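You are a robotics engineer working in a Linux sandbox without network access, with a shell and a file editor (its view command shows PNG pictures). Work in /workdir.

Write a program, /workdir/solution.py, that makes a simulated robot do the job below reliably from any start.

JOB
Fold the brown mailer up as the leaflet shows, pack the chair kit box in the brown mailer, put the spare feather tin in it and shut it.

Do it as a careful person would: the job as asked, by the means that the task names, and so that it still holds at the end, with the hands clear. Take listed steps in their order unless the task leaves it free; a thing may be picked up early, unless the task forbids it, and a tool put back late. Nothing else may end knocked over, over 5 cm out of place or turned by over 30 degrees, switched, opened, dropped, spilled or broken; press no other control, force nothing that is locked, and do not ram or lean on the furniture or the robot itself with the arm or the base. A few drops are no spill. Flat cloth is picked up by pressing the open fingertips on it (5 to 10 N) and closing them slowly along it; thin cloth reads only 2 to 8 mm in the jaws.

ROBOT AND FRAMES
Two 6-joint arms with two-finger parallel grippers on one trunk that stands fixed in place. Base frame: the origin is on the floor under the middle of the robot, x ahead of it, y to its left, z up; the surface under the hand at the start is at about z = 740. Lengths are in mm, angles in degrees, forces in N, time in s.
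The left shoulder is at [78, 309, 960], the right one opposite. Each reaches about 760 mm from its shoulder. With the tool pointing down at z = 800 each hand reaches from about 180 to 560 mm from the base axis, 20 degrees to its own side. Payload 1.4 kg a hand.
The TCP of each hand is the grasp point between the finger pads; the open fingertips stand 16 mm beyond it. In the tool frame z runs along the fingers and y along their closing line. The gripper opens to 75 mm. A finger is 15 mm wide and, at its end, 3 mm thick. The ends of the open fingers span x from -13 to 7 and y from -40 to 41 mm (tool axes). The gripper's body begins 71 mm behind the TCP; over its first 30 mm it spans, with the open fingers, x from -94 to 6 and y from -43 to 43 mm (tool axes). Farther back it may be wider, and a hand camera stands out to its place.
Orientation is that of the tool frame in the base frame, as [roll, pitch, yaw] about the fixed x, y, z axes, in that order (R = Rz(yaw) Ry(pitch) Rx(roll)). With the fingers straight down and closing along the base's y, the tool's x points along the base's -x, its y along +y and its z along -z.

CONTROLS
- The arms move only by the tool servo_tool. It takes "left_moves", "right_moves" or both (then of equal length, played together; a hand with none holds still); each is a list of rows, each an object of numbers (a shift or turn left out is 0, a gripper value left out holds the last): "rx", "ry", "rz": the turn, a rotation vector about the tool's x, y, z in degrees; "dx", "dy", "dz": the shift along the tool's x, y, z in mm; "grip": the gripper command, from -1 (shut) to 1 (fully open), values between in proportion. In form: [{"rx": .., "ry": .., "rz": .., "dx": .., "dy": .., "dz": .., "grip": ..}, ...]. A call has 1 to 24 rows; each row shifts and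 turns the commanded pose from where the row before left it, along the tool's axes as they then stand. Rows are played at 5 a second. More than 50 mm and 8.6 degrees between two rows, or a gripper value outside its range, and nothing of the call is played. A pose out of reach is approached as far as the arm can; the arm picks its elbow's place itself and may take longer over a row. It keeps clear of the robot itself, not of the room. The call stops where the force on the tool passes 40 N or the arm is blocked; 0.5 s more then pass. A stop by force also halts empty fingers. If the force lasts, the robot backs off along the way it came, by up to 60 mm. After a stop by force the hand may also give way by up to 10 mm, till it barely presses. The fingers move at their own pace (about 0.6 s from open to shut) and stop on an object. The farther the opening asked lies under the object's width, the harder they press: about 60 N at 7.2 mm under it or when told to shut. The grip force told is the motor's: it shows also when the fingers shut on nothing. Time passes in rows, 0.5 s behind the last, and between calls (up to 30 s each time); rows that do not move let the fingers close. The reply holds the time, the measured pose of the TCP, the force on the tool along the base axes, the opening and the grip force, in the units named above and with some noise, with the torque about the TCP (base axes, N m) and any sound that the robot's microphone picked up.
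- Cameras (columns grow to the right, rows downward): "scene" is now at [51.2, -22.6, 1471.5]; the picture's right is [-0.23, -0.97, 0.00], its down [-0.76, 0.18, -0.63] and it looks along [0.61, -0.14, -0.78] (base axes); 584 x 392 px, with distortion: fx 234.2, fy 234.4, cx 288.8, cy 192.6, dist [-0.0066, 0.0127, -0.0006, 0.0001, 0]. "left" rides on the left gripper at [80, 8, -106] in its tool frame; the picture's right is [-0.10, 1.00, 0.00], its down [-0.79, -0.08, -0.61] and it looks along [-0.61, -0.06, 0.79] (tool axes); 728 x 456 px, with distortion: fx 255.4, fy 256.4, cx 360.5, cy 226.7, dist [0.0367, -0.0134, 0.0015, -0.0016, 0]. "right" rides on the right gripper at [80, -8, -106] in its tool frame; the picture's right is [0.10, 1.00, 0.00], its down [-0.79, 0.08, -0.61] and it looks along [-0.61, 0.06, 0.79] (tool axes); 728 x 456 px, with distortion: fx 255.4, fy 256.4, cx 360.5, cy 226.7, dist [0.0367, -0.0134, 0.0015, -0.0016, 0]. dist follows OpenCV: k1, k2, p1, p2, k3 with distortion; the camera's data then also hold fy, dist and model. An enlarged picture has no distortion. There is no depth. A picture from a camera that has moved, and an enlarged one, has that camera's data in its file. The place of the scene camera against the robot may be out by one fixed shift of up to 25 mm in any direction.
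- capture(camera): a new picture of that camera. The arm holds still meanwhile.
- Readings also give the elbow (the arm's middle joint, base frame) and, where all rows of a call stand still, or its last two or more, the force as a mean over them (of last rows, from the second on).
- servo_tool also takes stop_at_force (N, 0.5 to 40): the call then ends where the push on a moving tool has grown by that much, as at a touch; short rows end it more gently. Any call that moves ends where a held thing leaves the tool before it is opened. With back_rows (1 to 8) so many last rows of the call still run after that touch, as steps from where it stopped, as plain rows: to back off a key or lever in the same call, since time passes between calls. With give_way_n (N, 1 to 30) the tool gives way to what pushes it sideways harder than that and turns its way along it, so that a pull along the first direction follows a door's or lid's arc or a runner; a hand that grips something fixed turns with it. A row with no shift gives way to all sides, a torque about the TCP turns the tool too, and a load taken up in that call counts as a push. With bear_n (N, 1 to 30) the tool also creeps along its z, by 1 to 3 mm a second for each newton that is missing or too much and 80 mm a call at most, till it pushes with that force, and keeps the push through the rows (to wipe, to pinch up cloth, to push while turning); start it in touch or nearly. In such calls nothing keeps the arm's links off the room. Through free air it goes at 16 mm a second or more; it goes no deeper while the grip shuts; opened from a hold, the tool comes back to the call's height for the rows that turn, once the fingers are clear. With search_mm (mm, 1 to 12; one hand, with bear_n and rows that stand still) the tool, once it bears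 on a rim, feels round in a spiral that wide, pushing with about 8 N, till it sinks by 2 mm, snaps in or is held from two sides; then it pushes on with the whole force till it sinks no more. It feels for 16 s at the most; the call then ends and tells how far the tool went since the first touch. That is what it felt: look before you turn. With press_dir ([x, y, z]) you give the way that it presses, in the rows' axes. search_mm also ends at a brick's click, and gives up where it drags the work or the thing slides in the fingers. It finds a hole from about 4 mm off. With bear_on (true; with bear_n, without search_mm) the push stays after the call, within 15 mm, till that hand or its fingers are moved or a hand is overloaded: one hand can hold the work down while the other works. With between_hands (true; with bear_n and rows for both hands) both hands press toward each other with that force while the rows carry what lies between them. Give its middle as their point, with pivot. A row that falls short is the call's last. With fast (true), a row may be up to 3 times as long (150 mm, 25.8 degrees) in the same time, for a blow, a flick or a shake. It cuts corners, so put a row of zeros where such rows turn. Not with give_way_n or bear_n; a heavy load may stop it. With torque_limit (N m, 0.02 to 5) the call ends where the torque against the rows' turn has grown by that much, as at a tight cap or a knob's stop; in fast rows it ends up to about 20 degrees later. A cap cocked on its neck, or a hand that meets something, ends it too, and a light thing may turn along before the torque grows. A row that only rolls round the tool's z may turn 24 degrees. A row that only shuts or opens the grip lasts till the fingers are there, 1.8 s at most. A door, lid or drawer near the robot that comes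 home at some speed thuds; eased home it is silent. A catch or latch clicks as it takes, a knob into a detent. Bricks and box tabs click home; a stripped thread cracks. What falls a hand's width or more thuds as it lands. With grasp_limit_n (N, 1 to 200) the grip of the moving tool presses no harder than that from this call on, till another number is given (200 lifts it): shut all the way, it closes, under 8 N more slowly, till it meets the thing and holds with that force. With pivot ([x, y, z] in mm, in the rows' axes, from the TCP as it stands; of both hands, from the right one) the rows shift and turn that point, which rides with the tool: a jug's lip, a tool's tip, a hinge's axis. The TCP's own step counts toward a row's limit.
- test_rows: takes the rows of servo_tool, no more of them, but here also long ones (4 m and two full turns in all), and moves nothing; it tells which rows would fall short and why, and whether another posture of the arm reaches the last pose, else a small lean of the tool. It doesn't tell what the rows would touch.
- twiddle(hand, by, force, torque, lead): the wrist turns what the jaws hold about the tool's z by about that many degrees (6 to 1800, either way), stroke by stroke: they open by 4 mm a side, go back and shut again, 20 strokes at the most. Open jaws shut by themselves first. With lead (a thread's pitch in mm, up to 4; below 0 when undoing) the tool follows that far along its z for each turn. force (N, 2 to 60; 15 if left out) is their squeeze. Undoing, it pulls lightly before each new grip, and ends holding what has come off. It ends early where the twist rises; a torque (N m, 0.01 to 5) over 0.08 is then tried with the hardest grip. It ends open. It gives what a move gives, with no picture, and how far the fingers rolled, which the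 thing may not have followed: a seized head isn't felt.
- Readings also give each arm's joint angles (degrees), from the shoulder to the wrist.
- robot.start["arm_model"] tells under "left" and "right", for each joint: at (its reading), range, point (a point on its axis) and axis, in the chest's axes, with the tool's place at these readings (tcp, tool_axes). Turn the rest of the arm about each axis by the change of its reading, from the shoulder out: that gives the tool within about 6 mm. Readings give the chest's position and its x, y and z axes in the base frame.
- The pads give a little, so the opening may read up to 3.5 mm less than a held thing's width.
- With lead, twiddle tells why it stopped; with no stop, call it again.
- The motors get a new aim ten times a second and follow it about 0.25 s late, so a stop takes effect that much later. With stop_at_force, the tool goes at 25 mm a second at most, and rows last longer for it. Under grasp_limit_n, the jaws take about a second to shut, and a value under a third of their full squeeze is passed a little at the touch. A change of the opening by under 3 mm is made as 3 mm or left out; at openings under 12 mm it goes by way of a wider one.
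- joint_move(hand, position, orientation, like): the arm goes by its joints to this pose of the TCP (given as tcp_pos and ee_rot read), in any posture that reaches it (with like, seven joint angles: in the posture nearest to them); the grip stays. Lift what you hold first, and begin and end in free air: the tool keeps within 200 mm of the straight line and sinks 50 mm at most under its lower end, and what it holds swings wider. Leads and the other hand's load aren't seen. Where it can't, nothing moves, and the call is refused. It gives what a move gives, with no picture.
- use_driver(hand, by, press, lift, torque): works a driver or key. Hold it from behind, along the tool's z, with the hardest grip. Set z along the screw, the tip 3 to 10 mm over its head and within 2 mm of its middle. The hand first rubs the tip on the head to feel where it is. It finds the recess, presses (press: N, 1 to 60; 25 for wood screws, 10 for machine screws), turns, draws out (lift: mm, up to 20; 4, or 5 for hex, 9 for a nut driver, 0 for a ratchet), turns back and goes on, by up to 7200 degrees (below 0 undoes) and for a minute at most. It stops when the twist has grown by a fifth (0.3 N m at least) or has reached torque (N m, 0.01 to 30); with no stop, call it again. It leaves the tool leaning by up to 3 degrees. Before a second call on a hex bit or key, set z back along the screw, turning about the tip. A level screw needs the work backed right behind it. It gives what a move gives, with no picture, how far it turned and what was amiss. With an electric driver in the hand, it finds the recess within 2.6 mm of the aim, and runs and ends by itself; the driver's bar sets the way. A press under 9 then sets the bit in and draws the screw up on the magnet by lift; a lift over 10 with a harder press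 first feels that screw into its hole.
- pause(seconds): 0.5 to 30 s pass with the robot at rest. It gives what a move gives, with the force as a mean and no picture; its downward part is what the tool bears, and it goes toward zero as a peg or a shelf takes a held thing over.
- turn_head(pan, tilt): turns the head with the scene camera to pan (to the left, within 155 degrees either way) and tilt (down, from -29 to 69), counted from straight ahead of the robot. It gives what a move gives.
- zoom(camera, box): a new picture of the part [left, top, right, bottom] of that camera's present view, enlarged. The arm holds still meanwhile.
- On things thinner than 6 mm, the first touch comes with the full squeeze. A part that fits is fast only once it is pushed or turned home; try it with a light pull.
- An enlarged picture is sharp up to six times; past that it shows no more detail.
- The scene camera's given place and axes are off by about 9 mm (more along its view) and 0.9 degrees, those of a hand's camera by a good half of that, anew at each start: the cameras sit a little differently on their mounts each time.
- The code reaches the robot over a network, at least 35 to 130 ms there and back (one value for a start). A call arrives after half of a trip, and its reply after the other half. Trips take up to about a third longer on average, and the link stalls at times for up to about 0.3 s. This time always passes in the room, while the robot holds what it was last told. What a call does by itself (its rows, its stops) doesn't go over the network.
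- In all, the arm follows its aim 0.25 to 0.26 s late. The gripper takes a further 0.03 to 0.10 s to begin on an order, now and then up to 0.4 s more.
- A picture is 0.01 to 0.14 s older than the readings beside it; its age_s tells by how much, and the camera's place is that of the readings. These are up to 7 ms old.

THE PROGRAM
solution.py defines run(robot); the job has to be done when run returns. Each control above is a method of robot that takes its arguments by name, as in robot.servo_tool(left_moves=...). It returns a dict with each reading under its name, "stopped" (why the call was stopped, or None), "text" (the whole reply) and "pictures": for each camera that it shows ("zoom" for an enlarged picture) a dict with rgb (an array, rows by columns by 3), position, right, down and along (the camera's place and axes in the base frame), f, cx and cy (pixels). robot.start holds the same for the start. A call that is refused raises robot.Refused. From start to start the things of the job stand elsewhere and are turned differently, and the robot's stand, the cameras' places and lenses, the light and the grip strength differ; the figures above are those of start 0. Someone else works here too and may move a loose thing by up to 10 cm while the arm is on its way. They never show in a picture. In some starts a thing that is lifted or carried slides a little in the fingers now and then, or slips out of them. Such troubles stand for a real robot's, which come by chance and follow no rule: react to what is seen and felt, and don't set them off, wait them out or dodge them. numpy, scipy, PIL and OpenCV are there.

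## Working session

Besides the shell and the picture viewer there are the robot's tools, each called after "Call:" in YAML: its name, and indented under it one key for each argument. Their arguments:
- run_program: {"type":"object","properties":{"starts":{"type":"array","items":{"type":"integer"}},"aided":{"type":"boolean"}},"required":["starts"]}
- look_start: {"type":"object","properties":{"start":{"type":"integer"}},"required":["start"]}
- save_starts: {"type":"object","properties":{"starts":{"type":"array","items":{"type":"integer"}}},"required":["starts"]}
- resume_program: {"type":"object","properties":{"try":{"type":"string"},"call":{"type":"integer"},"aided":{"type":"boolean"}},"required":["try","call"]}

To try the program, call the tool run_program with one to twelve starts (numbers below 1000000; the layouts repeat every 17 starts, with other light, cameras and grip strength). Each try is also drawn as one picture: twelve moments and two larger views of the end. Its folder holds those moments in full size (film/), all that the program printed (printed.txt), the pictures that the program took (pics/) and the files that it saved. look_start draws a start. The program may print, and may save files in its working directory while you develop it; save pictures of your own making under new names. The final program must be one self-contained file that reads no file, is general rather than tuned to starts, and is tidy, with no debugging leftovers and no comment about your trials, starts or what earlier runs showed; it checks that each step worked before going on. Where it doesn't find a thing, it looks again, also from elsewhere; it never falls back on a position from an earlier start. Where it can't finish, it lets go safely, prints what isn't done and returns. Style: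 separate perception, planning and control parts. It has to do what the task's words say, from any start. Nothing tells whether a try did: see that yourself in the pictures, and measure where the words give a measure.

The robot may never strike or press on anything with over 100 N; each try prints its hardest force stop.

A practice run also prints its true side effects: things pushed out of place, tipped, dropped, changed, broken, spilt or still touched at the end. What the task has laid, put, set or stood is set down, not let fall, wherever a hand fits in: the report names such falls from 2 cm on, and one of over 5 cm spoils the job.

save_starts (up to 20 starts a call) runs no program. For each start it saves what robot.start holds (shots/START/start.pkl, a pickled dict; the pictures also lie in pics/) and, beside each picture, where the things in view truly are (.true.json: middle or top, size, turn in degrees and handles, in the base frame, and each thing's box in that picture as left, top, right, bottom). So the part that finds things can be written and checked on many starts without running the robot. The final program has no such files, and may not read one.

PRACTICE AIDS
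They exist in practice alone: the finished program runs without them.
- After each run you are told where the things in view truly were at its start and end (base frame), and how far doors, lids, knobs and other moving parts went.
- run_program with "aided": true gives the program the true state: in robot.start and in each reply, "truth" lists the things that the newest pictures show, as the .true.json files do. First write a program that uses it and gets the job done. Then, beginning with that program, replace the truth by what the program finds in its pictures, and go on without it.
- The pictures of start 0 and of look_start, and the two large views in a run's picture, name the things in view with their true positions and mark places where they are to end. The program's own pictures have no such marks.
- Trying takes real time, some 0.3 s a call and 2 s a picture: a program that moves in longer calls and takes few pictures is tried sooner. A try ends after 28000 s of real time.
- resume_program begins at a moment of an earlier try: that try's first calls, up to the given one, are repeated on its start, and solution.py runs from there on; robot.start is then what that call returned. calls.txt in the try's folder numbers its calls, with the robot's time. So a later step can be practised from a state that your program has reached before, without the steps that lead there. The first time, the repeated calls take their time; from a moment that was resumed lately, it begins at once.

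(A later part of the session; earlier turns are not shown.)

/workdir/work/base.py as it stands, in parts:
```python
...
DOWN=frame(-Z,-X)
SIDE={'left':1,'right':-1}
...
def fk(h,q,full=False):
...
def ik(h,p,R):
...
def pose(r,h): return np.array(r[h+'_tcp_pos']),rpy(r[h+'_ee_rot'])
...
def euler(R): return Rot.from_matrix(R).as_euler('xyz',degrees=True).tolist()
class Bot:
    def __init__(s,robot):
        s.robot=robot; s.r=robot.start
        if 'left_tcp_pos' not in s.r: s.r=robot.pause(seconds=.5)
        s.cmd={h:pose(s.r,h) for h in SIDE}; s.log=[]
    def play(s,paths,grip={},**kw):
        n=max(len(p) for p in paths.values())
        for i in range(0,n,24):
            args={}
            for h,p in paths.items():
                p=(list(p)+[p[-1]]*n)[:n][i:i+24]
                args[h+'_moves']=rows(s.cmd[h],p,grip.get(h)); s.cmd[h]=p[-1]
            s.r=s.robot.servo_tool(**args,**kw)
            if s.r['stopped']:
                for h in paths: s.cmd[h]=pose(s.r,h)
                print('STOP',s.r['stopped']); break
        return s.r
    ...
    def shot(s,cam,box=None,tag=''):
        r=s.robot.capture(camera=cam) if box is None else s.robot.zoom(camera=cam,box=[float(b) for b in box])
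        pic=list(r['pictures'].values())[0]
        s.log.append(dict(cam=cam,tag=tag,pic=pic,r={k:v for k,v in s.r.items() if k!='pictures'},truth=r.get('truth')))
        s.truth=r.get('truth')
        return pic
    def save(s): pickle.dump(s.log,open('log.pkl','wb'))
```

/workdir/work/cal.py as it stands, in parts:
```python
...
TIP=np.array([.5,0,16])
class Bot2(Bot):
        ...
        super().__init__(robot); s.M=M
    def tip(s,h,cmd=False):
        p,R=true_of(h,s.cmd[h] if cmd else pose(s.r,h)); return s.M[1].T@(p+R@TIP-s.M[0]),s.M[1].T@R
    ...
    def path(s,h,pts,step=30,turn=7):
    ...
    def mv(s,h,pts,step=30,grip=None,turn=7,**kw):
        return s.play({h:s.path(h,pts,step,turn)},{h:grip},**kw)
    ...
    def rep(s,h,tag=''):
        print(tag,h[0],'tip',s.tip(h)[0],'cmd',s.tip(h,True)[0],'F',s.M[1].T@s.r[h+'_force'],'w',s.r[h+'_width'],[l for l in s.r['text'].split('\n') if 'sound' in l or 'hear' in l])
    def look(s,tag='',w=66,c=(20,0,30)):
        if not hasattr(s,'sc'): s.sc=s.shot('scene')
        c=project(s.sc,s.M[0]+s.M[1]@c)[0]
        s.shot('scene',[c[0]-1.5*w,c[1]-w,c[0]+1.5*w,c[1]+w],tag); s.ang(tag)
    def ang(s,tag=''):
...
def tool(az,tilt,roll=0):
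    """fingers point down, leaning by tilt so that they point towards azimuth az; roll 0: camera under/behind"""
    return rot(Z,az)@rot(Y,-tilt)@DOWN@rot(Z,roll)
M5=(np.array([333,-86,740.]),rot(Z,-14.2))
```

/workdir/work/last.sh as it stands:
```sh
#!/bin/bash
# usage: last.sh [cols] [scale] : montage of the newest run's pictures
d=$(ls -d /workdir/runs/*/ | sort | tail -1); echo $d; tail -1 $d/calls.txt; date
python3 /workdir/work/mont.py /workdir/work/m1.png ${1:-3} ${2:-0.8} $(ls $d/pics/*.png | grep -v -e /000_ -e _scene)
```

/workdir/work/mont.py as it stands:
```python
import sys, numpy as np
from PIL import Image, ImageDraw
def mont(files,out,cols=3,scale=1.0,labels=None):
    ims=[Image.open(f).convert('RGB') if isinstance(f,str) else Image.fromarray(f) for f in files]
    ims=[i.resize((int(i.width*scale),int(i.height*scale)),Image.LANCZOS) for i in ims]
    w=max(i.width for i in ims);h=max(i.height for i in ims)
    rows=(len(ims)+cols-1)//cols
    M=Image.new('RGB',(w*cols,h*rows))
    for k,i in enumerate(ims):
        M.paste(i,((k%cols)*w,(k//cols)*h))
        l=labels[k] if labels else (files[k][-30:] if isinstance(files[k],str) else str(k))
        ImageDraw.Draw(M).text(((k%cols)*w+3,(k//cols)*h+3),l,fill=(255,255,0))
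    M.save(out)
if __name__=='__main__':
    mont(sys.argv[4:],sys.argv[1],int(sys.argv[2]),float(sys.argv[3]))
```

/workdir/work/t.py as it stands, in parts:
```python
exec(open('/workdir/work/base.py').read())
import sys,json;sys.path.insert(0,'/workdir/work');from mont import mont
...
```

Call:
run_program:
  starts: [5]

```text
start 5: the program ran to its end; ended at 14 s after 15 calls; force stops 0; side effects: none; picture: runs/008_start5/film.png
truly, at the start (base frame, mm): brown mailer middle [333.0, -86.0, 741.0], turned -104.0 degrees; chair kit box middle [415.0, 236.0, 751.0], turned 153.0 degrees; brown mailer inside top [337.0, -87.0, 743.0], turned -104.0 degrees; spare feather tin middle [224.0, 109.0, 749.0], turned 68.0 degrees; brown mailer front wall middle [252.0, -66.0, 741.0], turned to 0.0 degrees (shut 90.0, open 0.0); brown mailer back wall middle [415.0, -107.0, 741.0], turned to -0.0 degrees (shut 90.0, open 0.0); brown mailer left inner wall middle [384.0, 114.0, 741.0], turned to -0.0 degrees (shut 90.0, open 0.0); brown mailer right outer wall middle [300.0, -218.0, 741.0], turned to -0.0 degrees (shut 90.0, open 0.0); brown mailer right front ear middle [223.0, -185.0, 741.0], turned to -0.0 degrees (shut 90.0, open 0.0); brown mailer right back ear middle [383.0, -225.0, 741.0], turned to 0.0 degrees (shut 90.0, open 0.0); brown mailer left wall top middle [375.0, 81.0, 741.0], turned to -0.0 degrees (shut 90.0, open 0.0); brown mailer right wall top middle [291.0, -253.0, 741.0], turned to -0.0 degrees (shut 90.0, open 0.0); brown mailer left outer wall middle [366.0, 46.0, 741.0], turned to -0.0 degrees (shut 90.0, open 0.0); brown mailer left front ear middle [283.0, 53.0, 741.0], turned to -0.0 degrees (shut 90.0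, open 0.0); brown mailer left back ear middle [443.0, 13.0, 741.0], turned to 0.0 degrees (shut 90.0, open 0.0); brown mailer lid middle [495.0, -127.0, 741.0], turned to -0.0 degrees (shut 90.0, open 0.0)
truly, at the end (base frame, mm): brown mailer middle [333.0, -86.0, 741.0], turned -104.0 degrees; chair kit box middle [415.0, 236.0, 751.0], turned 153.0 degrees; brown mailer inside top [337.0, -87.0, 743.0], turned -104.0 degrees; spare feather tin middle [224.0, 109.0, 749.0], turned 68.0 degrees; brown mailer left outer wall middle [366.0, 46.0, 741.0], turned to -0.0 degrees (shut 90.0, open 0.0); brown mailer left front ear middle [283.0, 53.0, 741.0], turned to -0.0 degrees (shut 90.0, open 0.0); brown mailer left back ear middle [443.0, 13.0, 741.0], turned to 0.0 degrees (shut 90.0, open 0.0); brown mailer left wall top middle [375.0, 81.0, 741.0], turned to -0.0 degrees (shut 90.0, open 0.0); brown mailer front wall middle [252.0, -66.0, 741.0], turned to 0.0 degrees (shut 90.0, open 0.0); brown mailer back wall middle [415.0, -107.0, 741.0], turned to -0.0 degrees (shut 90.0, open 0.0); brown mailer left inner wall middle [384.0, 114.0, 741.0], turned to -0.0 degrees (shut 90.0, open 0.0); brown mailer left lid wing middle [523.0, -14.0, 741.0], turned to 0.0 degrees (shut 90.0, open 0.0); brown mailer lid middle [495.0, -127.0, 741.0], turned to -0.0 degrees (shut 90.0, open 0.0); brown mailer right outer wall middle [300.0, -218.0, 741.0], turned to -0.0 degrees (shut 90.0, open 0.0); brown mailer right front ear middle [223.0, -185.0, 741.0], turned to -0.0 degrees (shut 90.0, open 0.0); brown mailer right back ear middle [383.0, -225.0, 741.0], turned to 0.0 degrees (shut 90.0, open 0.0)
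truly, parts that move: brown mailer front wall turns from 90 (shut) to 0 (open) degrees: 0 at the start, 0 to 0 on the way, 0 at the end; brown mailer back wall turns from 90 (shut) to 0 (open) degrees: -0 at the start, -0 to -0 on the way, -0 at the end; brown mailer left inner wall turns from 90 (shut) to 0 (open) degrees: -0 at the start, -0 to -0 on the way, -0 at the end; brown mailer right outer wall turns from 90 (shut) to 0 (open) degrees: -0 at the start, -0 to -0 on the way, -0 at the end; brown mailer right front ear turns from 90 (shut) to 0 (open) degrees: -0 at the start, -0 to -0 on the way, -0 at the end; brown mailer right back ear turns from 90 (shut) to 0 (open) degrees: 0 at the start, 0 to 0 on the way, 0 at the end; brown mailer left wall top turns from 90 (shut) to 0 (open) degrees: -0 at the start, -0 to -0 on the way, -0 at the end; brown mailer right wall top turns from 90 (shut) to 0 (open) degrees: -0 at the start, -0 to -0 on the way, -0 at the end
ight_force: [-1.6, 1.1, -0.8]
right_ft_torque: [-0.08, 0.0, -0.01]
right_width: 0.0
right_gripper_force: 36.9
right_joint angles: [-43.2, 10.4, 0.0, 88.7, 80.6, 90.6, -43.1]
right_elbow: [109.1, -346.1, 1219.9]
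left joints allow a turn about the tool's z of: [0.0, -50.0]
chest position: [-0.0, -0.1, 960.0]
chest axes: [[1.0, 0.0, 0.0], [0.0, 1.0, 0.0], [0.0, 0.0, 1.0]]
head pan, tilt: [-3.2, 68.5]
e: 36.9
right_joint angles: [-43.2, 10.4, 0.0, 88.7, 80.6, 90.6, -43.1]
right_elbow: [109.1, -346.1, 1219.9]
left joints allow a turn about the tool's z of: [40.0, -170.0]
chest position: [-0.0, -0.1, 960.0]
chest axes: [[1.0, 0.0, 0.0], [0.0, 1.0, 0.0], [0.0, 0.0, 1.0]]
head pan, tilt: [-3.2, 68.5]
down 760 left hand would fall short: row 18, 19, 20, 21, 22, 23, 24 (row 18: the arm would meet the robot's body; short by 9.0 mm and 0.0 degrees; no clear posture reaches the last pose from here)
down 820 left hand would fall short: row 18, 19, 20, 21, 22, 23, 24 (row 18: the arm would meet the robot's body; short by 9.0 mm and 0.0 degrees; no clear posture reaches the last pose from here)
down 900 every row is in reach
-90 760 left hand would fall short: row 13, 14, 15, 16, 17, 18, 19, 20, 21, 22, 23, 24 (row 13: the arm would meet the robot's body; short by 4.0 mm and 0.0 degrees; no clear posture reaches the last pose from here)
-90 820 left hand would fall short: row 17, 18, 19, 20, 21, 22, 23, 24 (row 17: the arm would meet the robot's body; short by 10.0 mm and 0.0 degrees; no clear posture reaches the last pose from here)
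-90 900 every row is in reach
-90 30 760 left hand would fall short: row 14, 15, 16, 17, 18, 19, 20, 21, 22, 23, 24 (row 14: the arm would meet the robot's body; short by 9.0 mm and 0.0 degrees; no clear posture reaches the last pose from here)
-90 60 780 left hand would fall short: row 14, 15, 16, 17, 18, 19, 20, 21, 22, 23, 24 (row 14: the arm would meet the robot's body; short by 9.0 mm and 0.0 degrees; no clear posture reaches the last pose from here)
-140 760 left hand would fall short: row 7, 8, 9, 10, 11, 12, 13, 14, 15, 16, 17, 18, 19, 20, 21, 22, 23, 24 (row 7: the arm would meet the robot's body; short by 8.0 mm and 0.0 degrees; no clear posture reaches the last pose from here)
['stopped', 'text', 'left hand would fall short', 'pictures']
```

```bash
cd /workdir; head -c 3000 runs/008*/printed.txt
```

```text
ight_force: [-1.6, 1.1, -0.8]
right_ft_torque: [-0.08, 0.0, -0.01]
right_width: 0.0
right_gripper_force: 36.9
right_joint angles: [-43.2, 10.4, 0.0, 88.7, 80.6, 90.6, -43.1]
right_elbow: [109.1, -346.1, 1219.9]
left joints allow a turn about the tool's z of: [0.0, -50.0]
chest position: [-0.0, -0.1, 960.0]
chest axes: [[1.0, 0.0, 0.0], [0.0, 1.0, 0.0], [0.0, 0.0, 1.0]]
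head pan, tilt: [-3.2, 68.5]
e: 36.9
right_joint angles: [-43.2, 10.4, 0.0, 88.7, 80.6, 90.6, -43.1]
right_elbow: [109.1, -346.1, 1219.9]
left joints allow a turn about the tool's z of: [40.0, -170.0]
chest position: [-0.0, -0.1, 960.0]
chest axes: [[1.0, 0.0, 0.0], [0.0, 1.0, 0.0], [0.0, 0.0, 1.0]]
head pan, tilt: [-3.2, 68.5]
down 760 left hand would fall short: row 18, 19, 20, 21, 22, 23, 24 (row 18: the arm would meet the robot's body; short by 9.0 mm and 0.0 degrees; no clear posture reaches the last pose from here)
down 820 left hand would fall short: row 18, 19, 20, 21, 22, 23, 24 (row 18: the arm would meet the robot's body; short by 9.0 mm and 0.0 degrees; no clear posture reaches the last pose from here)
down 900 every row is in reach
-90 760 left hand would fall short: row 13, 14, 15, 16, 17, 18, 19, 20, 21, 22, 23, 24 (row 13: the arm would meet the robot's body; short by 4.0 mm and 0.0 degrees; no clear posture reaches the last pose from here)
-90 820 left hand would fall short: row 17, 18, 19, 20, 21, 22, 23, 24 (row 17: the arm would meet the robot's body; short by 10.0 mm and 0.0 degrees; no clear posture reaches the last pose from here)
-90 900 every row is in reach
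-90 30 760 left hand would fall short: row 14, 15, 16, 17, 18, 19, 20, 21, 22, 23, 24 (row 14: the arm would meet the robot's body; short by 9.0 mm and 0.0 degrees; no clear posture reaches the last pose from here)
-90 60 780 left hand would fall short: row 14, 15, 16, 17, 18, 19, 20, 21, 22, 23, 24 (row 14: the arm would meet the robot's body; short by 9.0 mm and 0.0 degrees; no clear posture reaches the last pose from here)
-140 760 left hand would fall short: row 7, 8, 9, 10, 11, 12, 13, 14, 15, 16, 17, 18, 19, 20, 21, 22, 23, 24 (row 7: the arm would meet the robot's body; short by 8.0 mm and 0.0 degrees; no clear posture reaches the last pose from here)
['stopped', 'text', 'left hand would fall short', 'pictures']
```

```bash
cd /workdir
python3 - <<'EOF'
s=open('/workdir/work/base.py').read()
s=s.replace("""            if s.r['stopped']:
""","""            for l in s.r['text'].split('\\n'):
                if l.split(':')[0] not in STD and 'allow a turn' not in l and not l.startswith('truth'): print('  >>',l[:200])
            if s.r['stopped']:
""")
s=s.replace("class Bot:","STD={h+'_'+k for h in SIDE for k in ['tcp_pos','ee_rot','force','ft_torque','width','gripper_force','joint angles','elbow']}|{'time_s','chest position','chest axes','head pan, tilt'}\nclass Bot:")
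open('/workdir/work/base.py','w').write(s)
EOF
cat > work/e1.py <<'EOF'
def run(robot):
    B=Bot2(robot,M5)
    robot.turn_head(pan=-15,tilt=65)
    RL=tool(-70,45)
    B.mv('left',[([-25,260,150],RL)],grip=-1)
    B.mv('right',[([0,-40,60],tool(80,40))],grip=-1)
    B.mv('right',[[0,-40,12]]);B.mv('right',[[0,-40,-1]],step=3);B.rep('right')
    u=-25
    B.mv('left',[[u,247,60]]);B.mv('left',[[u,247,12]])
    for z in range(6,-1,-2):
        B.mv('left',[[u,247,z]]);B.rep('left')
    B.mv('left',[[u,247,2]])
    for v in range(243,236,-2):
        B.mv('left',[[u,v,2]]);B.rep('left')
    B.shot('left');B.ang()
    def arc(a,r): return [u,103.3+r*np.cos(np.radians(a)),4+r*np.sin(np.radians(a))]
    for a in [4,10]:
        B.mv('left',[arc(a,134)],step=3);B.rep('left');B.shot('left');B.ang(a)
    B.mv('left',[arc(15,115)],step=3);B.rep('left');B.shot('left');B.ang(a)
    B.mv('left',[arc(30,100)],step=5);B.rep('left');B.look(30)
    B.mv('left',[arc(45,55)],step=5);B.rep('left');B.look(45)
    for a in [90,120]:
        B.mv('left',[arc(a-15,55),arc(a,55)],step=5);B.rep('left');B.look(a)
        B.mv('left',[arc(b,55) for b in range(a-10,a-71,-10) if b>20],step=10);B.look('rel')
        B.mv('left',[arc(b,55) for b in range(a-60,a+1,10) if b>20],step=10)
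    B.save()
EOF
cat work/base.py work/cal.py work/e1.py > solution.py
```

```text
(no output)
```

Call:
run_program:
  starts: [5]
  aided: true

```text
start 5: the program ran to its end; ended at 44 s after 38 calls; force stops 0; side effects: mailer is still touched; picture: runs/009_start5/film.png
truly, at the start (base frame, mm): brown mailer middle [333.0, -86.0, 741.0], turned -104.0 degrees; chair kit box middle [415.0, 236.0, 751.0], turned 153.0 degrees; brown mailer inside top [337.0, -87.0, 743.0], turned -104.0 degrees; spare feather tin middle [224.0, 109.0, 749.0], turned 68.0 degrees; brown mailer front wall middle [252.0, -66.0, 741.0], turned to 0.0 degrees (shut 90.0, open 0.0); brown mailer back wall middle [415.0, -107.0, 741.0], turned to -0.0 degrees (shut 90.0, open 0.0); brown mailer left inner wall middle [384.0, 114.0, 741.0], turned to -0.0 degrees (shut 90.0, open 0.0); brown mailer right outer wall middle [300.0, -218.0, 741.0], turned to -0.0 degrees (shut 90.0, open 0.0); brown mailer right front ear middle [223.0, -185.0, 741.0], turned to -0.0 degrees (shut 90.0, open 0.0); brown mailer right back ear middle [383.0, -225.0, 741.0], turned to 0.0 degrees (shut 90.0, open 0.0); brown mailer left wall top middle [375.0, 81.0, 741.0], turned to -0.0 degrees (shut 90.0, open 0.0); brown mailer right wall top middle [291.0, -253.0, 741.0], turned to -0.0 degrees (shut 90.0, open 0.0); brown mailer left outer wall middle [366.0, 46.0, 741.0], turned to -0.0 degrees (shut 90.0, open 0.0); brown mailer left front ear middle [283.0, 53.0, 741.0], turned to -0.0 degrees (shut 90.0, open 0.0); brown mailer left back ear middle [443.0, 13.0, 741.0], turned to 0.0 degrees (shut 90.0, open 0.0); brown mailer lid middle [495.0, -127.0, 741.0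], turned to -0.0 degrees (shut 90.0, open 0.0)
truly, at the end (base frame, mm): brown mailer middle [337.0, -82.0, 741.0], turned -104.0 degrees; chair kit box middle [415.0, 236.0, 751.0], turned 153.0 degrees; brown mailer inside top [341.0, -83.0, 743.0], turned -104.0 degrees; spare feather tin middle [224.0, 109.0, 749.0], turned 68.0 degrees; brown mailer left outer wall middle [371.0, 50.0, 742.0], turned to 0.0 degrees (shut 90.0, open 0.0); brown mailer right outer wall middle [304.0, -214.0, 741.0], turned to 0.0 degrees (shut 90.0, open 0.0); brown mailer left front ear middle [287.0, 57.0, 742.0], turned to -0.0 degrees (shut 90.0, open 0.0); brown mailer front wall middle [256.0, -62.0, 742.0], turned to 0.0 degrees (shut 90.0, open 0.0); brown mailer back wall middle [419.0, -103.0, 741.0], turned to 0.0 degrees (shut 90.0, open 0.0); brown mailer right front ear middle [227.0, -181.0, 742.0], turned to 0.0 degrees (shut 90.0, open 0.0); brown mailer right back ear middle [387.0, -221.0, 742.0], turned to 0.0 degrees (shut 90.0, open 0.0); brown mailer left wall top middle [379.0, 84.0, 742.0], turned to -0.0 degrees (shut 90.0, open 0.0); brown mailer right wall top middle [295.0, -249.0, 742.0], turned to -0.0 degrees (shut 90.0, open 0.0); brown mailer left back ear middle [447.0, 16.0, 742.0], turned to 0.0 degrees (shut 90.0, open 0.0); brown mailer left inner wall middle [388.0, 118.0, 742.0], turned to -0.0 degrees (shut 90.0, open 0.0); brown mailer right inner wall middle [286.0, -283.0, 742.0], turned to -0.0 degrees (shut 90.0, open 0.0)
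truly, parts that move: brown mailer front wall turns from 90 (shut) to 0 (open) degrees: 0 at the start, 0 to 0 on the way, 0 at the end; brown mailer back wall turns from 90 (shut) to 0 (open) degrees: -0 at the start, -0 to -0 on the way, 0 at the end; brown mailer left inner wall turns from 90 (shut) to 0 (open) degrees: -0 at the start, -0 to -0 on the way, -0 at the end; brown mailer right outer wall turns from 90 (shut) to 0 (open) degrees: -0 at the start, -0 to -0 on the way, 0 at the end; brown mailer right front ear turns from 90 (shut) to 0 (open) degrees: -0 at the start, -0 to -0 on the way, 0 at the end; brown mailer right back ear turns from 90 (shut) to 0 (open) degrees: 0 at the start, 0 to 0 on the way, 0 at the end; brown mailer left wall top turns from 90 (shut) to 0 (open) degrees: -0 at the start, -0 to -0 on the way, -0 at the end; brown mailer right wall top turns from 90 (shut) to 0 (open) degrees: -0 at the start, -0 to -0 on the way, -0 at the end
 r tip [  4.1 -34.    6.7] cmd [ -0. -40.  -1.] F [-2.2 -2.   7.9] w 0.0 []
 l tip [-24.1 245.8   7.9] cmd [-25. 247.   6.] F [-1.1  0.7  1. ] w 0.0 []
 l tip [-24.5 246.    5.8] cmd [-25. 247.   4.] F [0.7 1.3 0.6] w 0.0 []
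 l tip [-24.2 245.8   5. ] cmd [-25. 247.   2.] F [-0.   0.2  1.9] w 0.0 []
 l tip [-24.2 245.8   4.9] cmd [-25. 247.  -0.] F [-1.6 -0.2  4.2] w 0.0 []
 l tip [-24.  245.2   5.1] cmd [-25. 243.   2.] F [0.6 3.  2.8] w 0.0 []
 l tip [-24.  245.1   5.1] cmd [-25. 241.   2.] F [1.  6.  2.5] w 0.0 []
 l tip [-24.1 244.6   4.9] cmd [-25. 239.   2.] F [-0.4  5.2  4.8] w 0.0 []
 l tip [-24.  244.4   4.8] cmd [-25. 237.   2.] F [-1.7  7.2  5.4] w 0.0 []
 M[337.0, -82.0, 741.0] -104.0 t0
 l tip [-25.  239.7  11.8] cmd [-25.  237.   13.3] F [ 3.7  1.9 -2.4] w 0.0 []
4 M[337.0, -82.0, 741.0] -104.0 t0
 l tip [-26.6 237.   24.2] cmd [-25.  235.3  27.3] F [-0.5  0.3 -1.3] w 0.0 []
10 M[337.0, -82.0, 741.0] -104.0 t0
 l tip [-25.4 214.1  31.8] cmd [-25.  214.4  33.8] F [0.4 1.2 0.3] w 0.0 []
10 M[337.0, -82.0, 741.0] -104.0 t0
 l tip [-26.4 189.9  52.1] cmd [-25.  189.9  54. ] F [ 0.3 -0.  -0.3] w 0.0 []
30 M[337.0, -82.0, 741.0] -104.0 t0
 l tip [-24.6 142.9  44.8] cmd [-25.  142.2  42.9] F [-0.7  1.4  1.8] w 0.0 []
45 M[337.0, -82.0, 741.0] -104.0 t0
 l tip [-26.7 105.3  57.3] cmd [-25.  103.3  59. ] F [-0.2  0.1 -0.9] w 0.0 []
90 M[337.0, -82.0, 741.0] -104.0 t0
rel M[337.0, -82.0, 741.0] -104.0 t0
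 l tip [-25.9  76.6  52.1] cmd [-25.   75.8  51.6] F [-1.7  0.6  0.2] w 0.0 []
120 M[337.0, -82.0, 741.0] -104.0 t0
rel M[337.0, -82.0, 741.0] -104.0 t0
```

```bash
cd /workdir; work/last.sh 4 .65
```

```text
/workdir/runs/009_start5/
38 44.0 s servo_tool
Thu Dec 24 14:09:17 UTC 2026
```

View /workdir/work/m1.png

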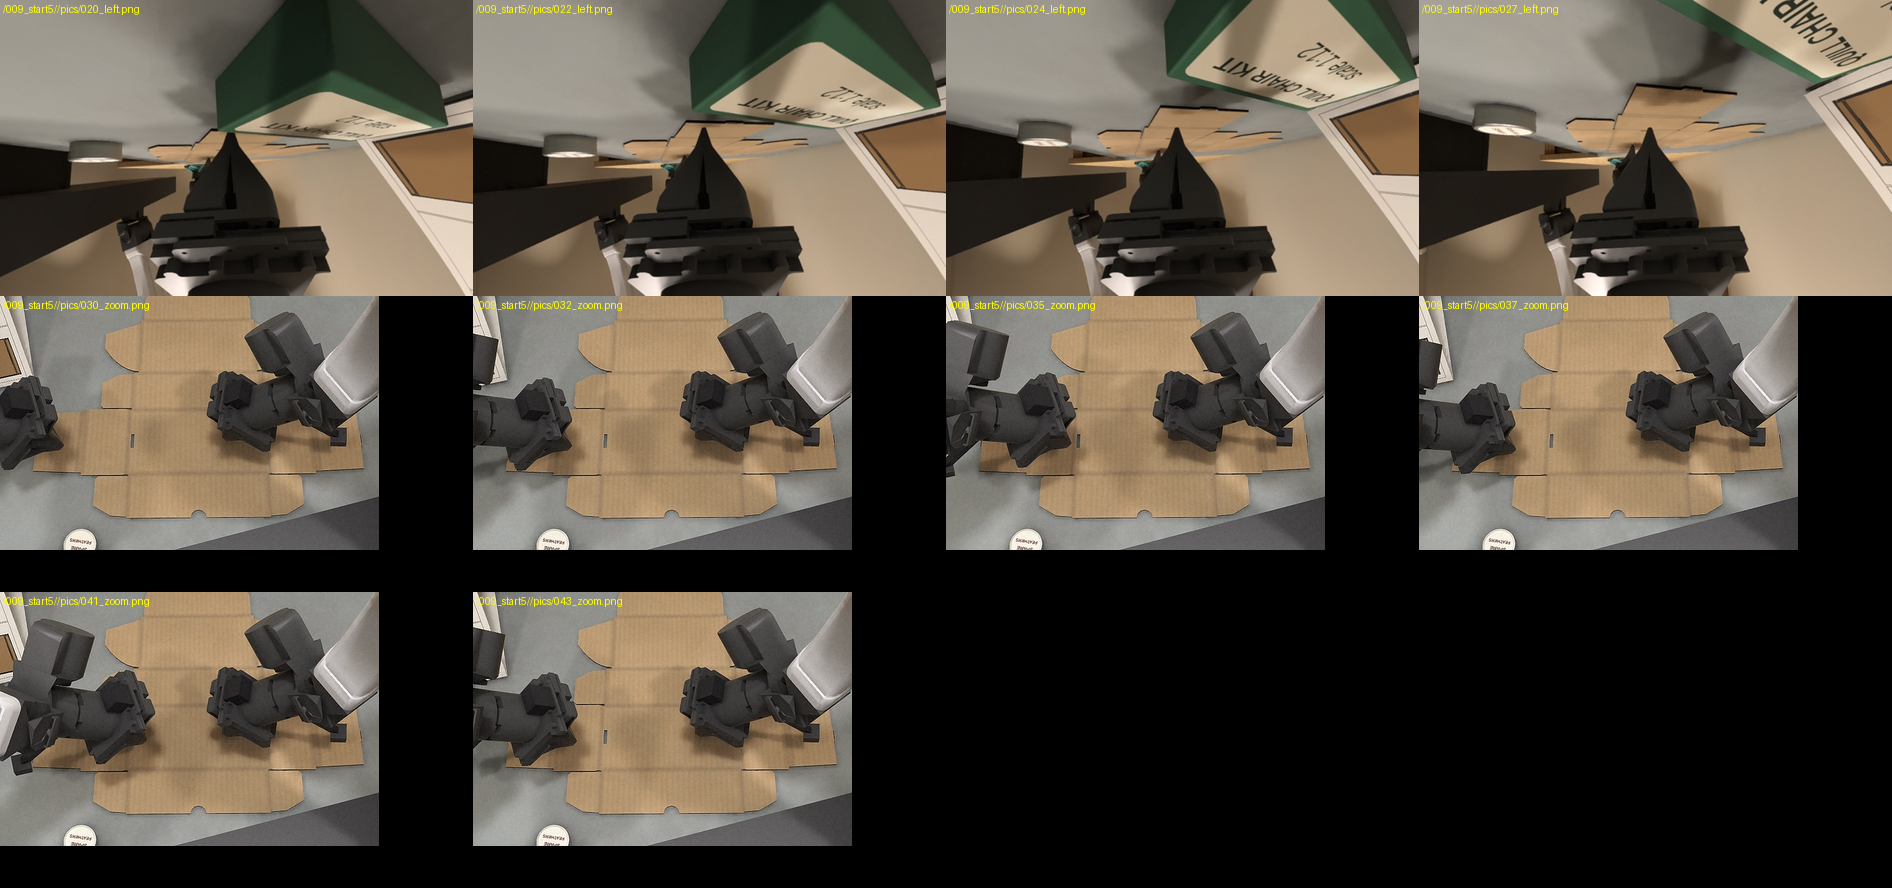

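```bash
cd /workdir; python3 - <<'EOF'
s=open('/workdir/work/base.py').read()
s=s.replace("s.log=[]","s.log=[]; s.trace=[]")
s=s.replace("            for l in s.r['text']","            s.trace.append((dict(s.cmd),{k:v for k,v in s.r.items() if k not in('pictures','truth')}))\n            for l in s.r['text']")
s=s.replace("def save(s): pickle.dump(s.log,open('log.pkl','wb'))","def save(s): pickle.dump(s.log,open('log.pkl','wb')); pickle.dump(s.trace,open('trace.pkl','wb'))")
open('/workdir/work/base.py','w').write(s)
s=open('/workdir/work/cal.py').read()
s=s.replace("s.M=M","s.M=M; s.pt={h:TIP for h in SIDE}").replace("R@TIP","R@s.pt[h]")
open('/workdir/work/cal.py','w').write(s)
EOF
cat > work/e1.py <<'EOF'
def run(robot):
    B=Bot2(robot,M5)
    robot.turn_head(pan=-15,tilt=65)
    RL=tool(-90,35,-90)
    B.pt['left']=np.array([.5,10,16])
    B.mv('left',[([-25,240,150],RL)],grip=20/37.5-1)
    B.mv('right',[([0,-70,60],tool(70,15))],grip=-1)
    B.mv('right',[[0,-70,12]]);B.mv('right',[[0,-70,-6]],step=3);B.rep('right')
    u=-28
    B.mv('left',[[u,245,60]]);B.mv('left',[[u,245,12]])
    for z in range(4,-3,-2):
        B.mv('left',[[u,245,z]]);B.rep('left')
    B.mv('left',[[u,245,1]])
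    for v in range(241,230,-2):
        B.mv('left',[[u,v,1]]);B.rep('left')
    B.shot('left');B.ang()
    def arc(a,r): return [u,103.3+r*np.cos(np.radians(a)),1+r*np.sin(np.radians(a))]
    for a in [2,5,10]:
        B.mv('left',[arc(a,128)],step=3);B.rep('left');B.shot('left');B.ang(a)
    B.mv('left',[arc(15,115)],step=3);B.rep('left');B.shot('left');B.ang(a)
    B.save()
EOF
cat work/base.py work/cal.py work/e1.py > solution.py
```

```text
(no output)
```

Call:
run_program:
  starts: [5]
  aided: true

```text
start 5: the program ran to its end; ended at 26 s after 27 calls; force stops 0; side effects: mailer is still touched; picture: runs/010_start5/film.png
truly, at the start (base frame, mm): brown mailer middle [333.0, -86.0, 741.0], turned -104.0 degrees; chair kit box middle [415.0, 236.0, 751.0], turned 153.0 degrees; brown mailer inside top [337.0, -87.0, 743.0], turned -104.0 degrees; spare feather tin middle [224.0, 109.0, 749.0], turned 68.0 degrees; brown mailer front wall middle [252.0, -66.0, 741.0], turned to 0.0 degrees (shut 90.0, open 0.0); brown mailer back wall middle [415.0, -107.0, 741.0], turned to -0.0 degrees (shut 90.0, open 0.0); brown mailer left inner wall middle [384.0, 114.0, 741.0], turned to -0.0 degrees (shut 90.0, open 0.0); brown mailer right outer wall middle [300.0, -218.0, 741.0], turned to -0.0 degrees (shut 90.0, open 0.0); brown mailer right front ear middle [223.0, -185.0, 741.0], turned to -0.0 degrees (shut 90.0, open 0.0); brown mailer right back ear middle [383.0, -225.0, 741.0], turned to 0.0 degrees (shut 90.0, open 0.0); brown mailer left wall top middle [375.0, 81.0, 741.0], turned to -0.0 degrees (shut 90.0, open 0.0); brown mailer right wall top middle [291.0, -253.0, 741.0], turned to -0.0 degrees (shut 90.0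, open 0.0); brown mailer left outer wall middle [366.0, 46.0, 741.0], turned to -0.0 degrees (shut 90.0, open 0.0); brown mailer left front ear middle [283.0, 53.0, 741.0], turned to -0.0 degrees (shut 90.0, open 0.0); brown mailer left back ear middle [443.0, 13.0, 741.0], turned to 0.0 degrees (shut 90.0, open 0.0); brown mailer lid middle [495.0, -127.0, 741.0], turned to -0.0 degrees (shut 90.0, open 0.0)
truly, at the end (base frame, mm): brown mailer middle [333.0, -86.0, 741.0], turned -104.0 degrees; chair kit box middle [415.0, 236.0, 751.0], turned 153.0 degrees; brown mailer inside top [337.0, -87.0, 743.0], turned -104.0 degrees; spare feather tin middle [224.0, 109.0, 749.0], turned 68.0 degrees; brown mailer left inner wall middle [384.0, 114.0, 743.0], turned to 0.5 degrees (shut 90.0, open 0.0); brown mailer right outer wall middle [300.0, -218.0, 741.0], turned to 0.0 degrees (shut 90.0, open 0.0); brown mailer left wall top middle [375.0, 81.0, 742.0], turned to 0.7 degrees (shut 90.0, open 0.0); brown mailer right front ear middle [223.0, -185.0, 742.0], turned to 0.0 degrees (shut 90.0, open 0.0); brown mailer left outer wall middle [366.0, 46.0, 742.0], turned to 0.5 degrees (shut 90.0, open 0.0); brown mailer right back ear middle [383.0, -225.0, 741.0], turned to 0.0 degrees (shut 90.0, open 0.0); brown mailer right wall top middle [291.0, -253.0, 742.0], turned to -0.0 degrees (shut 90.0, open 0.0); brown mailer front wall middle [252.0, -66.0, 741.0], turned to 0.0 degrees (shut 90.0, open 0.0); brown mailer back wall middle [415.0, -107.0, 741.0], turned to 0.0 degrees (shut 90.0, open 0.0); brown mailer left front ear middle [283.0, 53.0, 742.0], turned to -0.0 degrees (shut 90.0, open 0.0); brown mailer right inner wall middle [283.0, -287.0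, 742.0], turned to -0.0 degrees (shut 90.0, open 0.0); brown mailer left back ear middle [443.0, 13.0, 742.0], turned to -0.0 degrees (shut 90.0, open 0.0)
truly, parts that move: brown mailer front wall turns from 90 (shut) to 0 (open) degrees: 0 at the start, 0 to 0 on the way, 0 at the end; brown mailer back wall turns from 90 (shut) to 0 (open) degrees: -0 at the start, -0 to -0 on the way, 0 at the end; brown mailer left inner wall turns from 90 (shut) to 0 (open) degrees: -0 at the start, -0 to 0.5 on the way, 0.5 at the end; brown mailer right outer wall turns from 90 (shut) to 0 (open) degrees: -0 at the start, -0 to -0 on the way, 0 at the end; brown mailer right front ear turns from 90 (shut) to 0 (open) degrees: -0 at the start, -0 to -0 on the way, 0 at the end; brown mailer right back ear turns from 90 (shut) to 0 (open) degrees: 0 at the start, 0 to 0 on the way, 0 at the end; brown mailer left wall top turns from 90 (shut) to 0 (open) degrees: -0 at the start, -0 to 0.7 on the way, 0.7 at the end; brown mailer right wall top turns from 90 (shut) to 0 (open) degrees: -0 at the start, -0 to -0 on the way, -0 at the end
 r tip [  1.7 -69.4   3.6] cmd [ -0. -70.  -6.] F [-3.  -2.6 13.1] w 0.0 []
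 l tip [-27.4 244.2   5.5] cmd [-28. 245.   4.] F [-0.7 -0.5 -0.2] w 20.5 []
 l tip [-27.4 243.8   3.9] cmd [-28. 245.   2.] F [-0.4 -1.3  0.3] w 20.5 []
 l tip [-27.  244.5   2.2] cmd [-28. 245.  -0.] F [-0.3  0.4  2.1] w 20.5 []
 l tip [-27.  243.9   1.9] cmd [-28. 245.  -2.] F [-0.4 -0.4  3.3] w 20.2 []
 l tip [-27.1 242.6   2.5] cmd [-28. 241.   1.] F [2.  1.3 0.1] w 20.5 []
 l tip [-27.2 242.    2.5] cmd [-28. 239.   1.] F [2.1 1.5 1. ] w 20.5 []
 l tip [-26.7 239.6   2.6] cmd [-28. 237.   1.] F [1.1 0.8 0.4] w 20.5 []
 l tip [-26.5 239.1   2.3] cmd [-28. 235.   1.] F [0.  2.7 1.2] w 20.5 []
 l tip [-26.6 236.5   2.3] cmd [-28. 233.   1.] F [1.6 3.8 1.4] w 20.5 []
 l tip [-26.5 236.1   2.2] cmd [-28. 231.   1.] F [2.  3.1 1.6] w 20.5 []
 M[333.0, -86.0, 741.0] -104.0 t0
 l tip [-27.1 236.3   2.7] cmd [-28.  231.2   5.5] F [ 1.3  3.  -1.1] w 20.5 []
2 M[333.0, -86.0, 741.0] -104.0 t0
 l tip [-27.2 235.    8.9] cmd [-28.  230.8  12.2] F [ 0.8  1.  -1.6] w 20.5 []
5 M[333.0, -86.0, 741.0] -104.0 t0 liw=0 lwt=1 low=0
 l tip [-29.4 232.7  19. ] cmd [-28.  229.4  23.2] F [ 0.5  0.5 -1.1] w 20.5 []
10 M[333.0, -86.0, 741.0] -104.0 t0 liw=0 lwt=1 low=0
 l tip [-28.6 217.5  27.4] cmd [-28.  214.4  30.8] F [ 0.8  0.8 -1. ] w 20.5 []
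10 M[333.0, -86.0, 741.0] -104.0 t0 liw=0 lwt=1 low=0
```

```bash
cd /workdir; work/last.sh 3 .65
```

```text
/workdir/runs/010_start5/
27 25.9 s capture
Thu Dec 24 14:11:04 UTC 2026
```

View /workdir/work/m1.png

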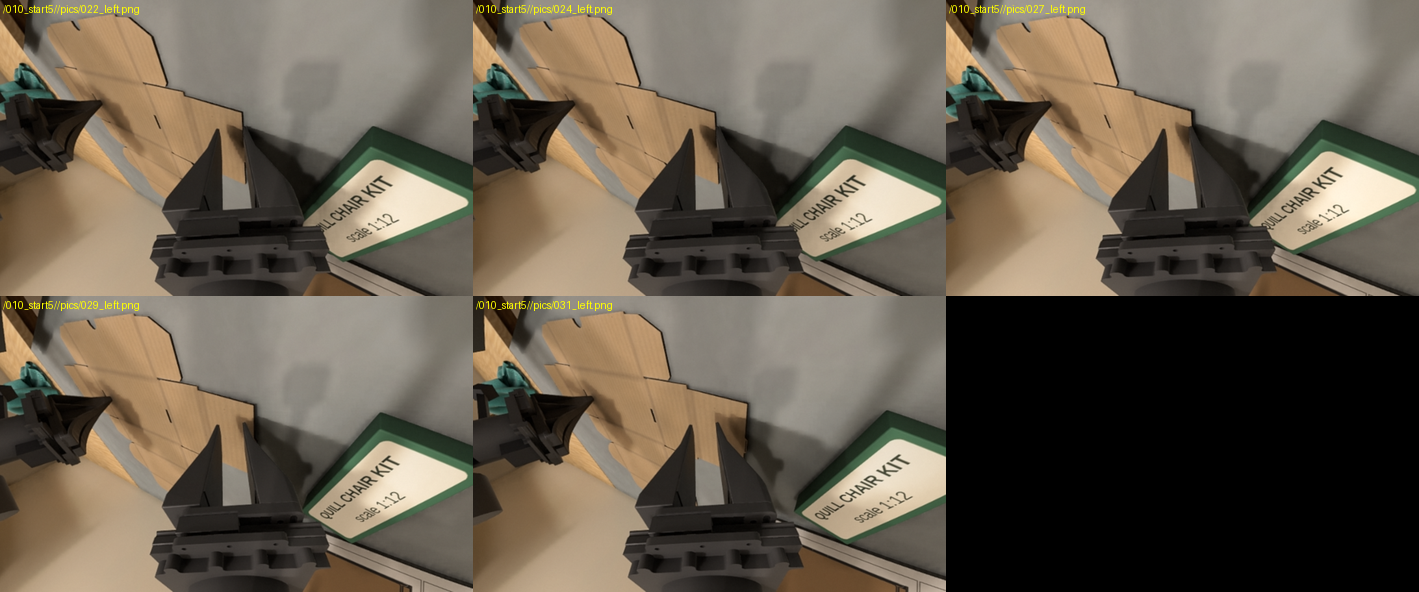

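```bash
cd /workdir; cat > work/e1.py <<'EOF'
def run(robot):
    import os
    print(os.getcwd(),os.path.exists('/workdir/runs/010_start5/trace.pkl'))
    B=Bot2(robot,M5)
    robot.turn_head(pan=-15,tilt=65)
    RL=tool(-90,35,-90)
    B.pt['left']=np.array([.5,10,16])
    B.mv('left',[([-25,240,150],RL)],grip=20/37.5-1)
    B.mv('right',[([0,-70,60],tool(70,15))],grip=-1)
    B.mv('right',[[0,-70,12]]);B.mv('right',[[0,-70,-9]],step=3);B.rep('right')
    u=-28
    B.mv('left',[[u,245,60]]);B.mv('left',[[u,245,12]])
    B.mv('left',[[u,243,-1]],step=3)
    B.mv('left',[[u,224,-1]],step=3);B.rep('left')
    def arc(a,r): return [u,103.3+r*np.cos(np.radians(a)),1+r*np.sin(np.radians(a))]
    for a in [2,4,7,10]:
        B.mv('left',[arc(a,121)],step=3);B.rep('left');B.shot('left');B.ang(a)
    B.mv('left',[arc(15,115)],step=3);B.rep('left');B.shot('left');B.ang(a)
    B.mv('left',[arc(30,105)],step=3);B.rep('left');B.shot('left');B.ang(a)
    B.save()
EOF
cat work/base.py work/cal.py work/e1.py > solution.py
```

```text
(no output)
```

Call:
run_program:
  starts: [5]
  aided: true

```text
start 5: the program ran to its end; ended at 24 s after 21 calls; force stops 0; side effects: mailer is still touched; picture: runs/011_start5/film.png
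truly, at the start (base frame, mm): brown mailer middle [333.0, -86.0, 741.0], turned -104.0 degrees; chair kit box middle [415.0, 236.0, 751.0], turned 153.0 degrees; brown mailer inside top [337.0, -87.0, 743.0], turned -104.0 degrees; spare feather tin middle [224.0, 109.0, 749.0], turned 68.0 degrees; brown mailer front wall middle [252.0, -66.0, 741.0], turned to 0.0 degrees (shut 90.0, open 0.0); brown mailer back wall middle [415.0, -107.0, 741.0], turned to -0.0 degrees (shut 90.0, open 0.0); brown mailer left inner wall middle [384.0, 114.0, 741.0], turned to -0.0 degrees (shut 90.0, open 0.0); brown mailer right outer wall middle [300.0, -218.0, 741.0], turned to -0.0 degrees (shut 90.0, open 0.0); brown mailer right front ear middle [223.0, -185.0, 741.0], turned to -0.0 degrees (shut 90.0, open 0.0); brown mailer right back ear middle [383.0, -225.0, 741.0], turned to 0.0 degrees (shut 90.0, open 0.0); brown mailer left wall top middle [375.0, 81.0, 741.0], turned to -0.0 degrees (shut 90.0, open 0.0); brown mailer right wall top middle [291.0, -253.0, 741.0], turned to -0.0 degrees (shut 90.0, open 0.0); brown mailer left outer wall middle [366.0, 46.0, 741.0], turned to -0.0 degrees (shut 90.0, open 0.0); brown mailer left front ear middle [283.0, 53.0, 741.0], turned to -0.0 degrees (shut 90.0, open 0.0); brown mailer left back ear middle [443.0, 13.0, 741.0], turned to 0.0 degrees (shut 90.0, open 0.0); brown mailer lid middle [495.0, -127.0, 741.0], turned to -0.0 degrees (shut 90.0, open 0.0)
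truly, at the end (base frame, mm): brown mailer middle [333.0, -86.0, 741.0], turned -104.0 degrees; chair kit box middle [415.0, 236.0, 751.0], turned 153.0 degrees; brown mailer inside top [337.0, -87.0, 743.0], turned -104.0 degrees; spare feather tin middle [224.0, 109.0, 749.0], turned 68.0 degrees; brown mailer right outer wall middle [300.0, -218.0, 741.0], turned to 0.0 degrees (shut 90.0, open 0.0); brown mailer left inner wall middle [384.0, 114.0, 742.0], turned to 0.8 degrees (shut 90.0, open 0.0); brown mailer left wall top middle [375.0, 81.0, 742.0], turned to 0.6 degrees (shut 90.0, open 0.0); brown mailer left outer wall middle [366.0, 46.0, 742.0], turned to 0.1 degrees (shut 90.0, open 0.0); brown mailer right front ear middle [223.0, -185.0, 742.0], turned to 0.0 degrees (shut 90.0, open 0.0); brown mailer right back ear middle [383.0, -225.0, 741.0], turned to 0.0 degrees (shut 90.0, open 0.0); brown mailer right wall top middle [291.0, -253.0, 742.0], turned to -0.0 degrees (shut 90.0, open 0.0); brown mailer front wall middle [252.0, -66.0, 741.0], turned to 0.0 degrees (shut 90.0, open 0.0); brown mailer back wall middle [415.0, -107.0, 741.0], turned to 0.0 degrees (shut 90.0, open 0.0); brown mailer left front ear middle [283.0, 53.0, 742.0], turned to -0.0 degrees (shut 90.0, open 0.0); brown mailer right inner wall middle [283.0, -287.0, 742.0], turned to -0.0 degrees (shut 90.0, open 0.0); brown mailer left back ear middle [443.0, 13.0, 742.0], turned to -0.0 degrees (shut 90.0, open 0.0)
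truly, parts that move: brown mailer front wall turns from 90 (shut) to 0 (open) degrees: 0 at the start, 0 to 0 on the way, 0 at the end; brown mailer back wall turns from 90 (shut) to 0 (open) degrees: -0 at the start, -0 to -0 on the way, 0 at the end; brown mailer left inner wall turns from 90 (shut) to 0 (open) degrees: -0 at the start, -0 to 2.5 on the way, 0.8 at the end; brown mailer right outer wall turns from 90 (shut) to 0 (open) degrees: -0 at the start, -0 to -0 on the way, 0 at the end; brown mailer right front ear turns from 90 (shut) to 0 (open) degrees: -0 at the start, -0 to -0 on the way, 0 at the end; brown mailer right back ear turns from 90 (shut) to 0 (open) degrees: 0 at the start, 0 to 0 on the way, 0 at the end; brown mailer left wall top turns from 90 (shut) to 0 (open) degrees: -0 at the start, -0 to 2.8 on the way, 0.6 at the end; brown mailer right wall top turns from 90 (shut) to 0 (open) degrees: -0 at the start, -0 to -0 on the way, -0 at the end
/workdir/runs/011_start5 True
 r tip [  1.2 -69.3   3.5] cmd [ -0. -70.  -9.] F [-4.  -3.1 15.1] w 0.0 []
 l tip [-25.  235.    1.9] cmd [-28. 224.  -1.] F [0.5 6.8 3.9] w 20.5 []
 l tip [-25.3 235.4   2.5] cmd [-28.  224.2   5.2] F [ 3.9  4.8 -0.2] w 20.5 []
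2 M[333.0, -86.0, 741.0] -104.0 t0
 l tip [-25.7 235.5   4.8] cmd [-28.  224.    9.4] F [ 1.6  4.  -1.2] w 20.5 []
4 M[333.0, -86.0, 741.0] -104.0 t0 low=1
 l tip [-25.7 235.1   9.1] cmd [-28.  223.4  15.7] F [-0.5  3.5 -1.2] w 20.9 []
7 M[333.0, -86.0, 741.0] -104.0 t0 liw=1 lwt=1 low=2
 l tip [-26.1 234.7  15.3] cmd [-28.  222.5  22. ] F [-0.4  3.  -3.3] w 20.9 []
10 M[333.0, -86.0, 741.0] -104.0 t0 liw=2 lwt=3 low=2
 l tip [-27.8 218.3  26.3] cmd [-28.  214.4  30.8] F [ 0.6  0.2 -0.1] w 20.5 []
10 M[333.0, -86.0, 741.0] -104.0 t0 liw=1 lwt=1
 l tip [-28.4 196.   48.9] cmd [-28.  194.2  53.5] F [-0.7  0.7 -0.9] w 20.5 []
10 M[333.0, -86.0, 741.0] -104.0 t0 liw=1 lwt=1
```

```bash
cd /workdir
cat > work/t.py <<'EOF'
exec(open('/workdir/work/base.py').read())
import glob
np.set_printoptions(precision=2)
for f in ['010','011']:
  for cmd,r in pickle.load(open(glob.glob(f'/workdir/runs/{f}*/trace.pkl')[0],'rb'))[4:]:
    for h in SIDE:
        q=ik(h,*pose(r,h));qc=ik(h,*cmd[h]);p,R,P,A=fk(h,q,True)
        F=np.array(r[h+'_force']);T=np.array(r[h+'_ft_torque'])
        tau=np.array([A[j]@(np.cross(p-P[j],F)/1000+T) for j in range(6)])
        if np.linalg.norm(F)>4.5 and (h=='left' or r['time_s']<14): print(h[0],'dq',q-qc,'tau',tau,'k',(tau/np.radians(q-qc)).round())
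EOF
python3 work/t.py
python3 - <<'EOF'
s=open('/workdir/work/cal.py').read()
s=s.replace("    def tip(s,h","""    def restore(s,name):
        import glob
        tr=pickle.load(open(glob.glob('/workdir/runs/%s*/trace.pkl'%name)[0],'rb'))
        s.cmd=dict([c for c,r in tr if r['time_s']<=s.robot.start.get('time_s',s.r['time_s'])+.01][-1])
    def tip(s,h""")
open('/workdir/work/cal.py','w').write(s)
EOF
cat > work/e1.py <<'EOF'
def run(robot):
    B=Bot2(robot,M5);B.restore('011')
    B.pt['left']=np.array([.5,10,16])
    u=-28
    B.mv('left',[[u,245,40]]);B.mv('left',[[u,245,12]])
    B.mv('left',[[u,243,-2]],step=3)
    for v in [230,220,210,200]:
        B.mv('left',[[u,v,-2]],step=3);B.rep('left');B.shot('left');B.ang(v)
    B.save()
EOF
cat work/base.py work/cal.py work/e1.py > solution.py
```

```text
r dq [-0.07 -2.06 -0.36  1.98  0.1  -0.06] tau [ 0.   -2.04 -0.    0.83  0.05  0.05] k [ -1.  57.   1.  24.  30. -49.]
r dq [-0.07 -2.06 -0.36  1.98  0.1  -0.06] tau [ 0.19 -2.59 -0.6   0.62 -0.06  0.08] k [-153.   72.   96.   18.  -35.  -83.]
r dq [-0.07 -2.06 -0.36  1.98  0.1  -0.06] tau [ 0.16 -2.48 -0.6   0.55 -0.05  0.07] k [-128.   69.   95.   16.  -28.  -73.]
r dq [-0.07 -2.06 -0.36  1.98  0.1  -0.06] tau [ 0.35 -2.26 -0.35  0.64 -0.14  0.08] k [-281.   63.   55.   18.  -81.  -79.]
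r dq [-0.07 -2.06 -0.36  1.98  0.1  -0.06] tau [ 0.1  -1.89 -0.1   0.74  0.05  0.03] k [-83.  53.  15.  21.  27. -28.]
r dq [ 0.02 -2.58 -0.6   2.92  0.21  0.01] tau [-0.01 -2.85 -0.46  0.84  0.07  0.09] k [-18.  63.  43.  17.  18. 677.]
r dq [ 0.02 -2.58 -0.6   2.92  0.21  0.01] tau [ 0.09 -2.96 -0.43  0.89  0.02  0.07] k [240.  66.  41.  18.   5. 492.]
r dq [ 0.02 -2.58 -0.6   2.92  0.21  0.01] tau [-0.   -2.88 -0.44  0.8   0.02  0.1 ] k [ -4.  64.  42.  16.   5. 740.]
l dq [-1.4  -0.53 -0.46  1.04  1.02 -0.5 ] tau [-2.32 -1.47 -0.95 -0.1   0.59 -0.2 ] k [ 95. 160. 119.  -5.  33.  23.]
l dq [-1.09  0.1  -0.27  0.07  1.71 -0.46] tau [-1.89 -0.77 -1.62 -0.9   0.56 -0.19] k [  99. -461.  338. -765.   19.   24.]
```

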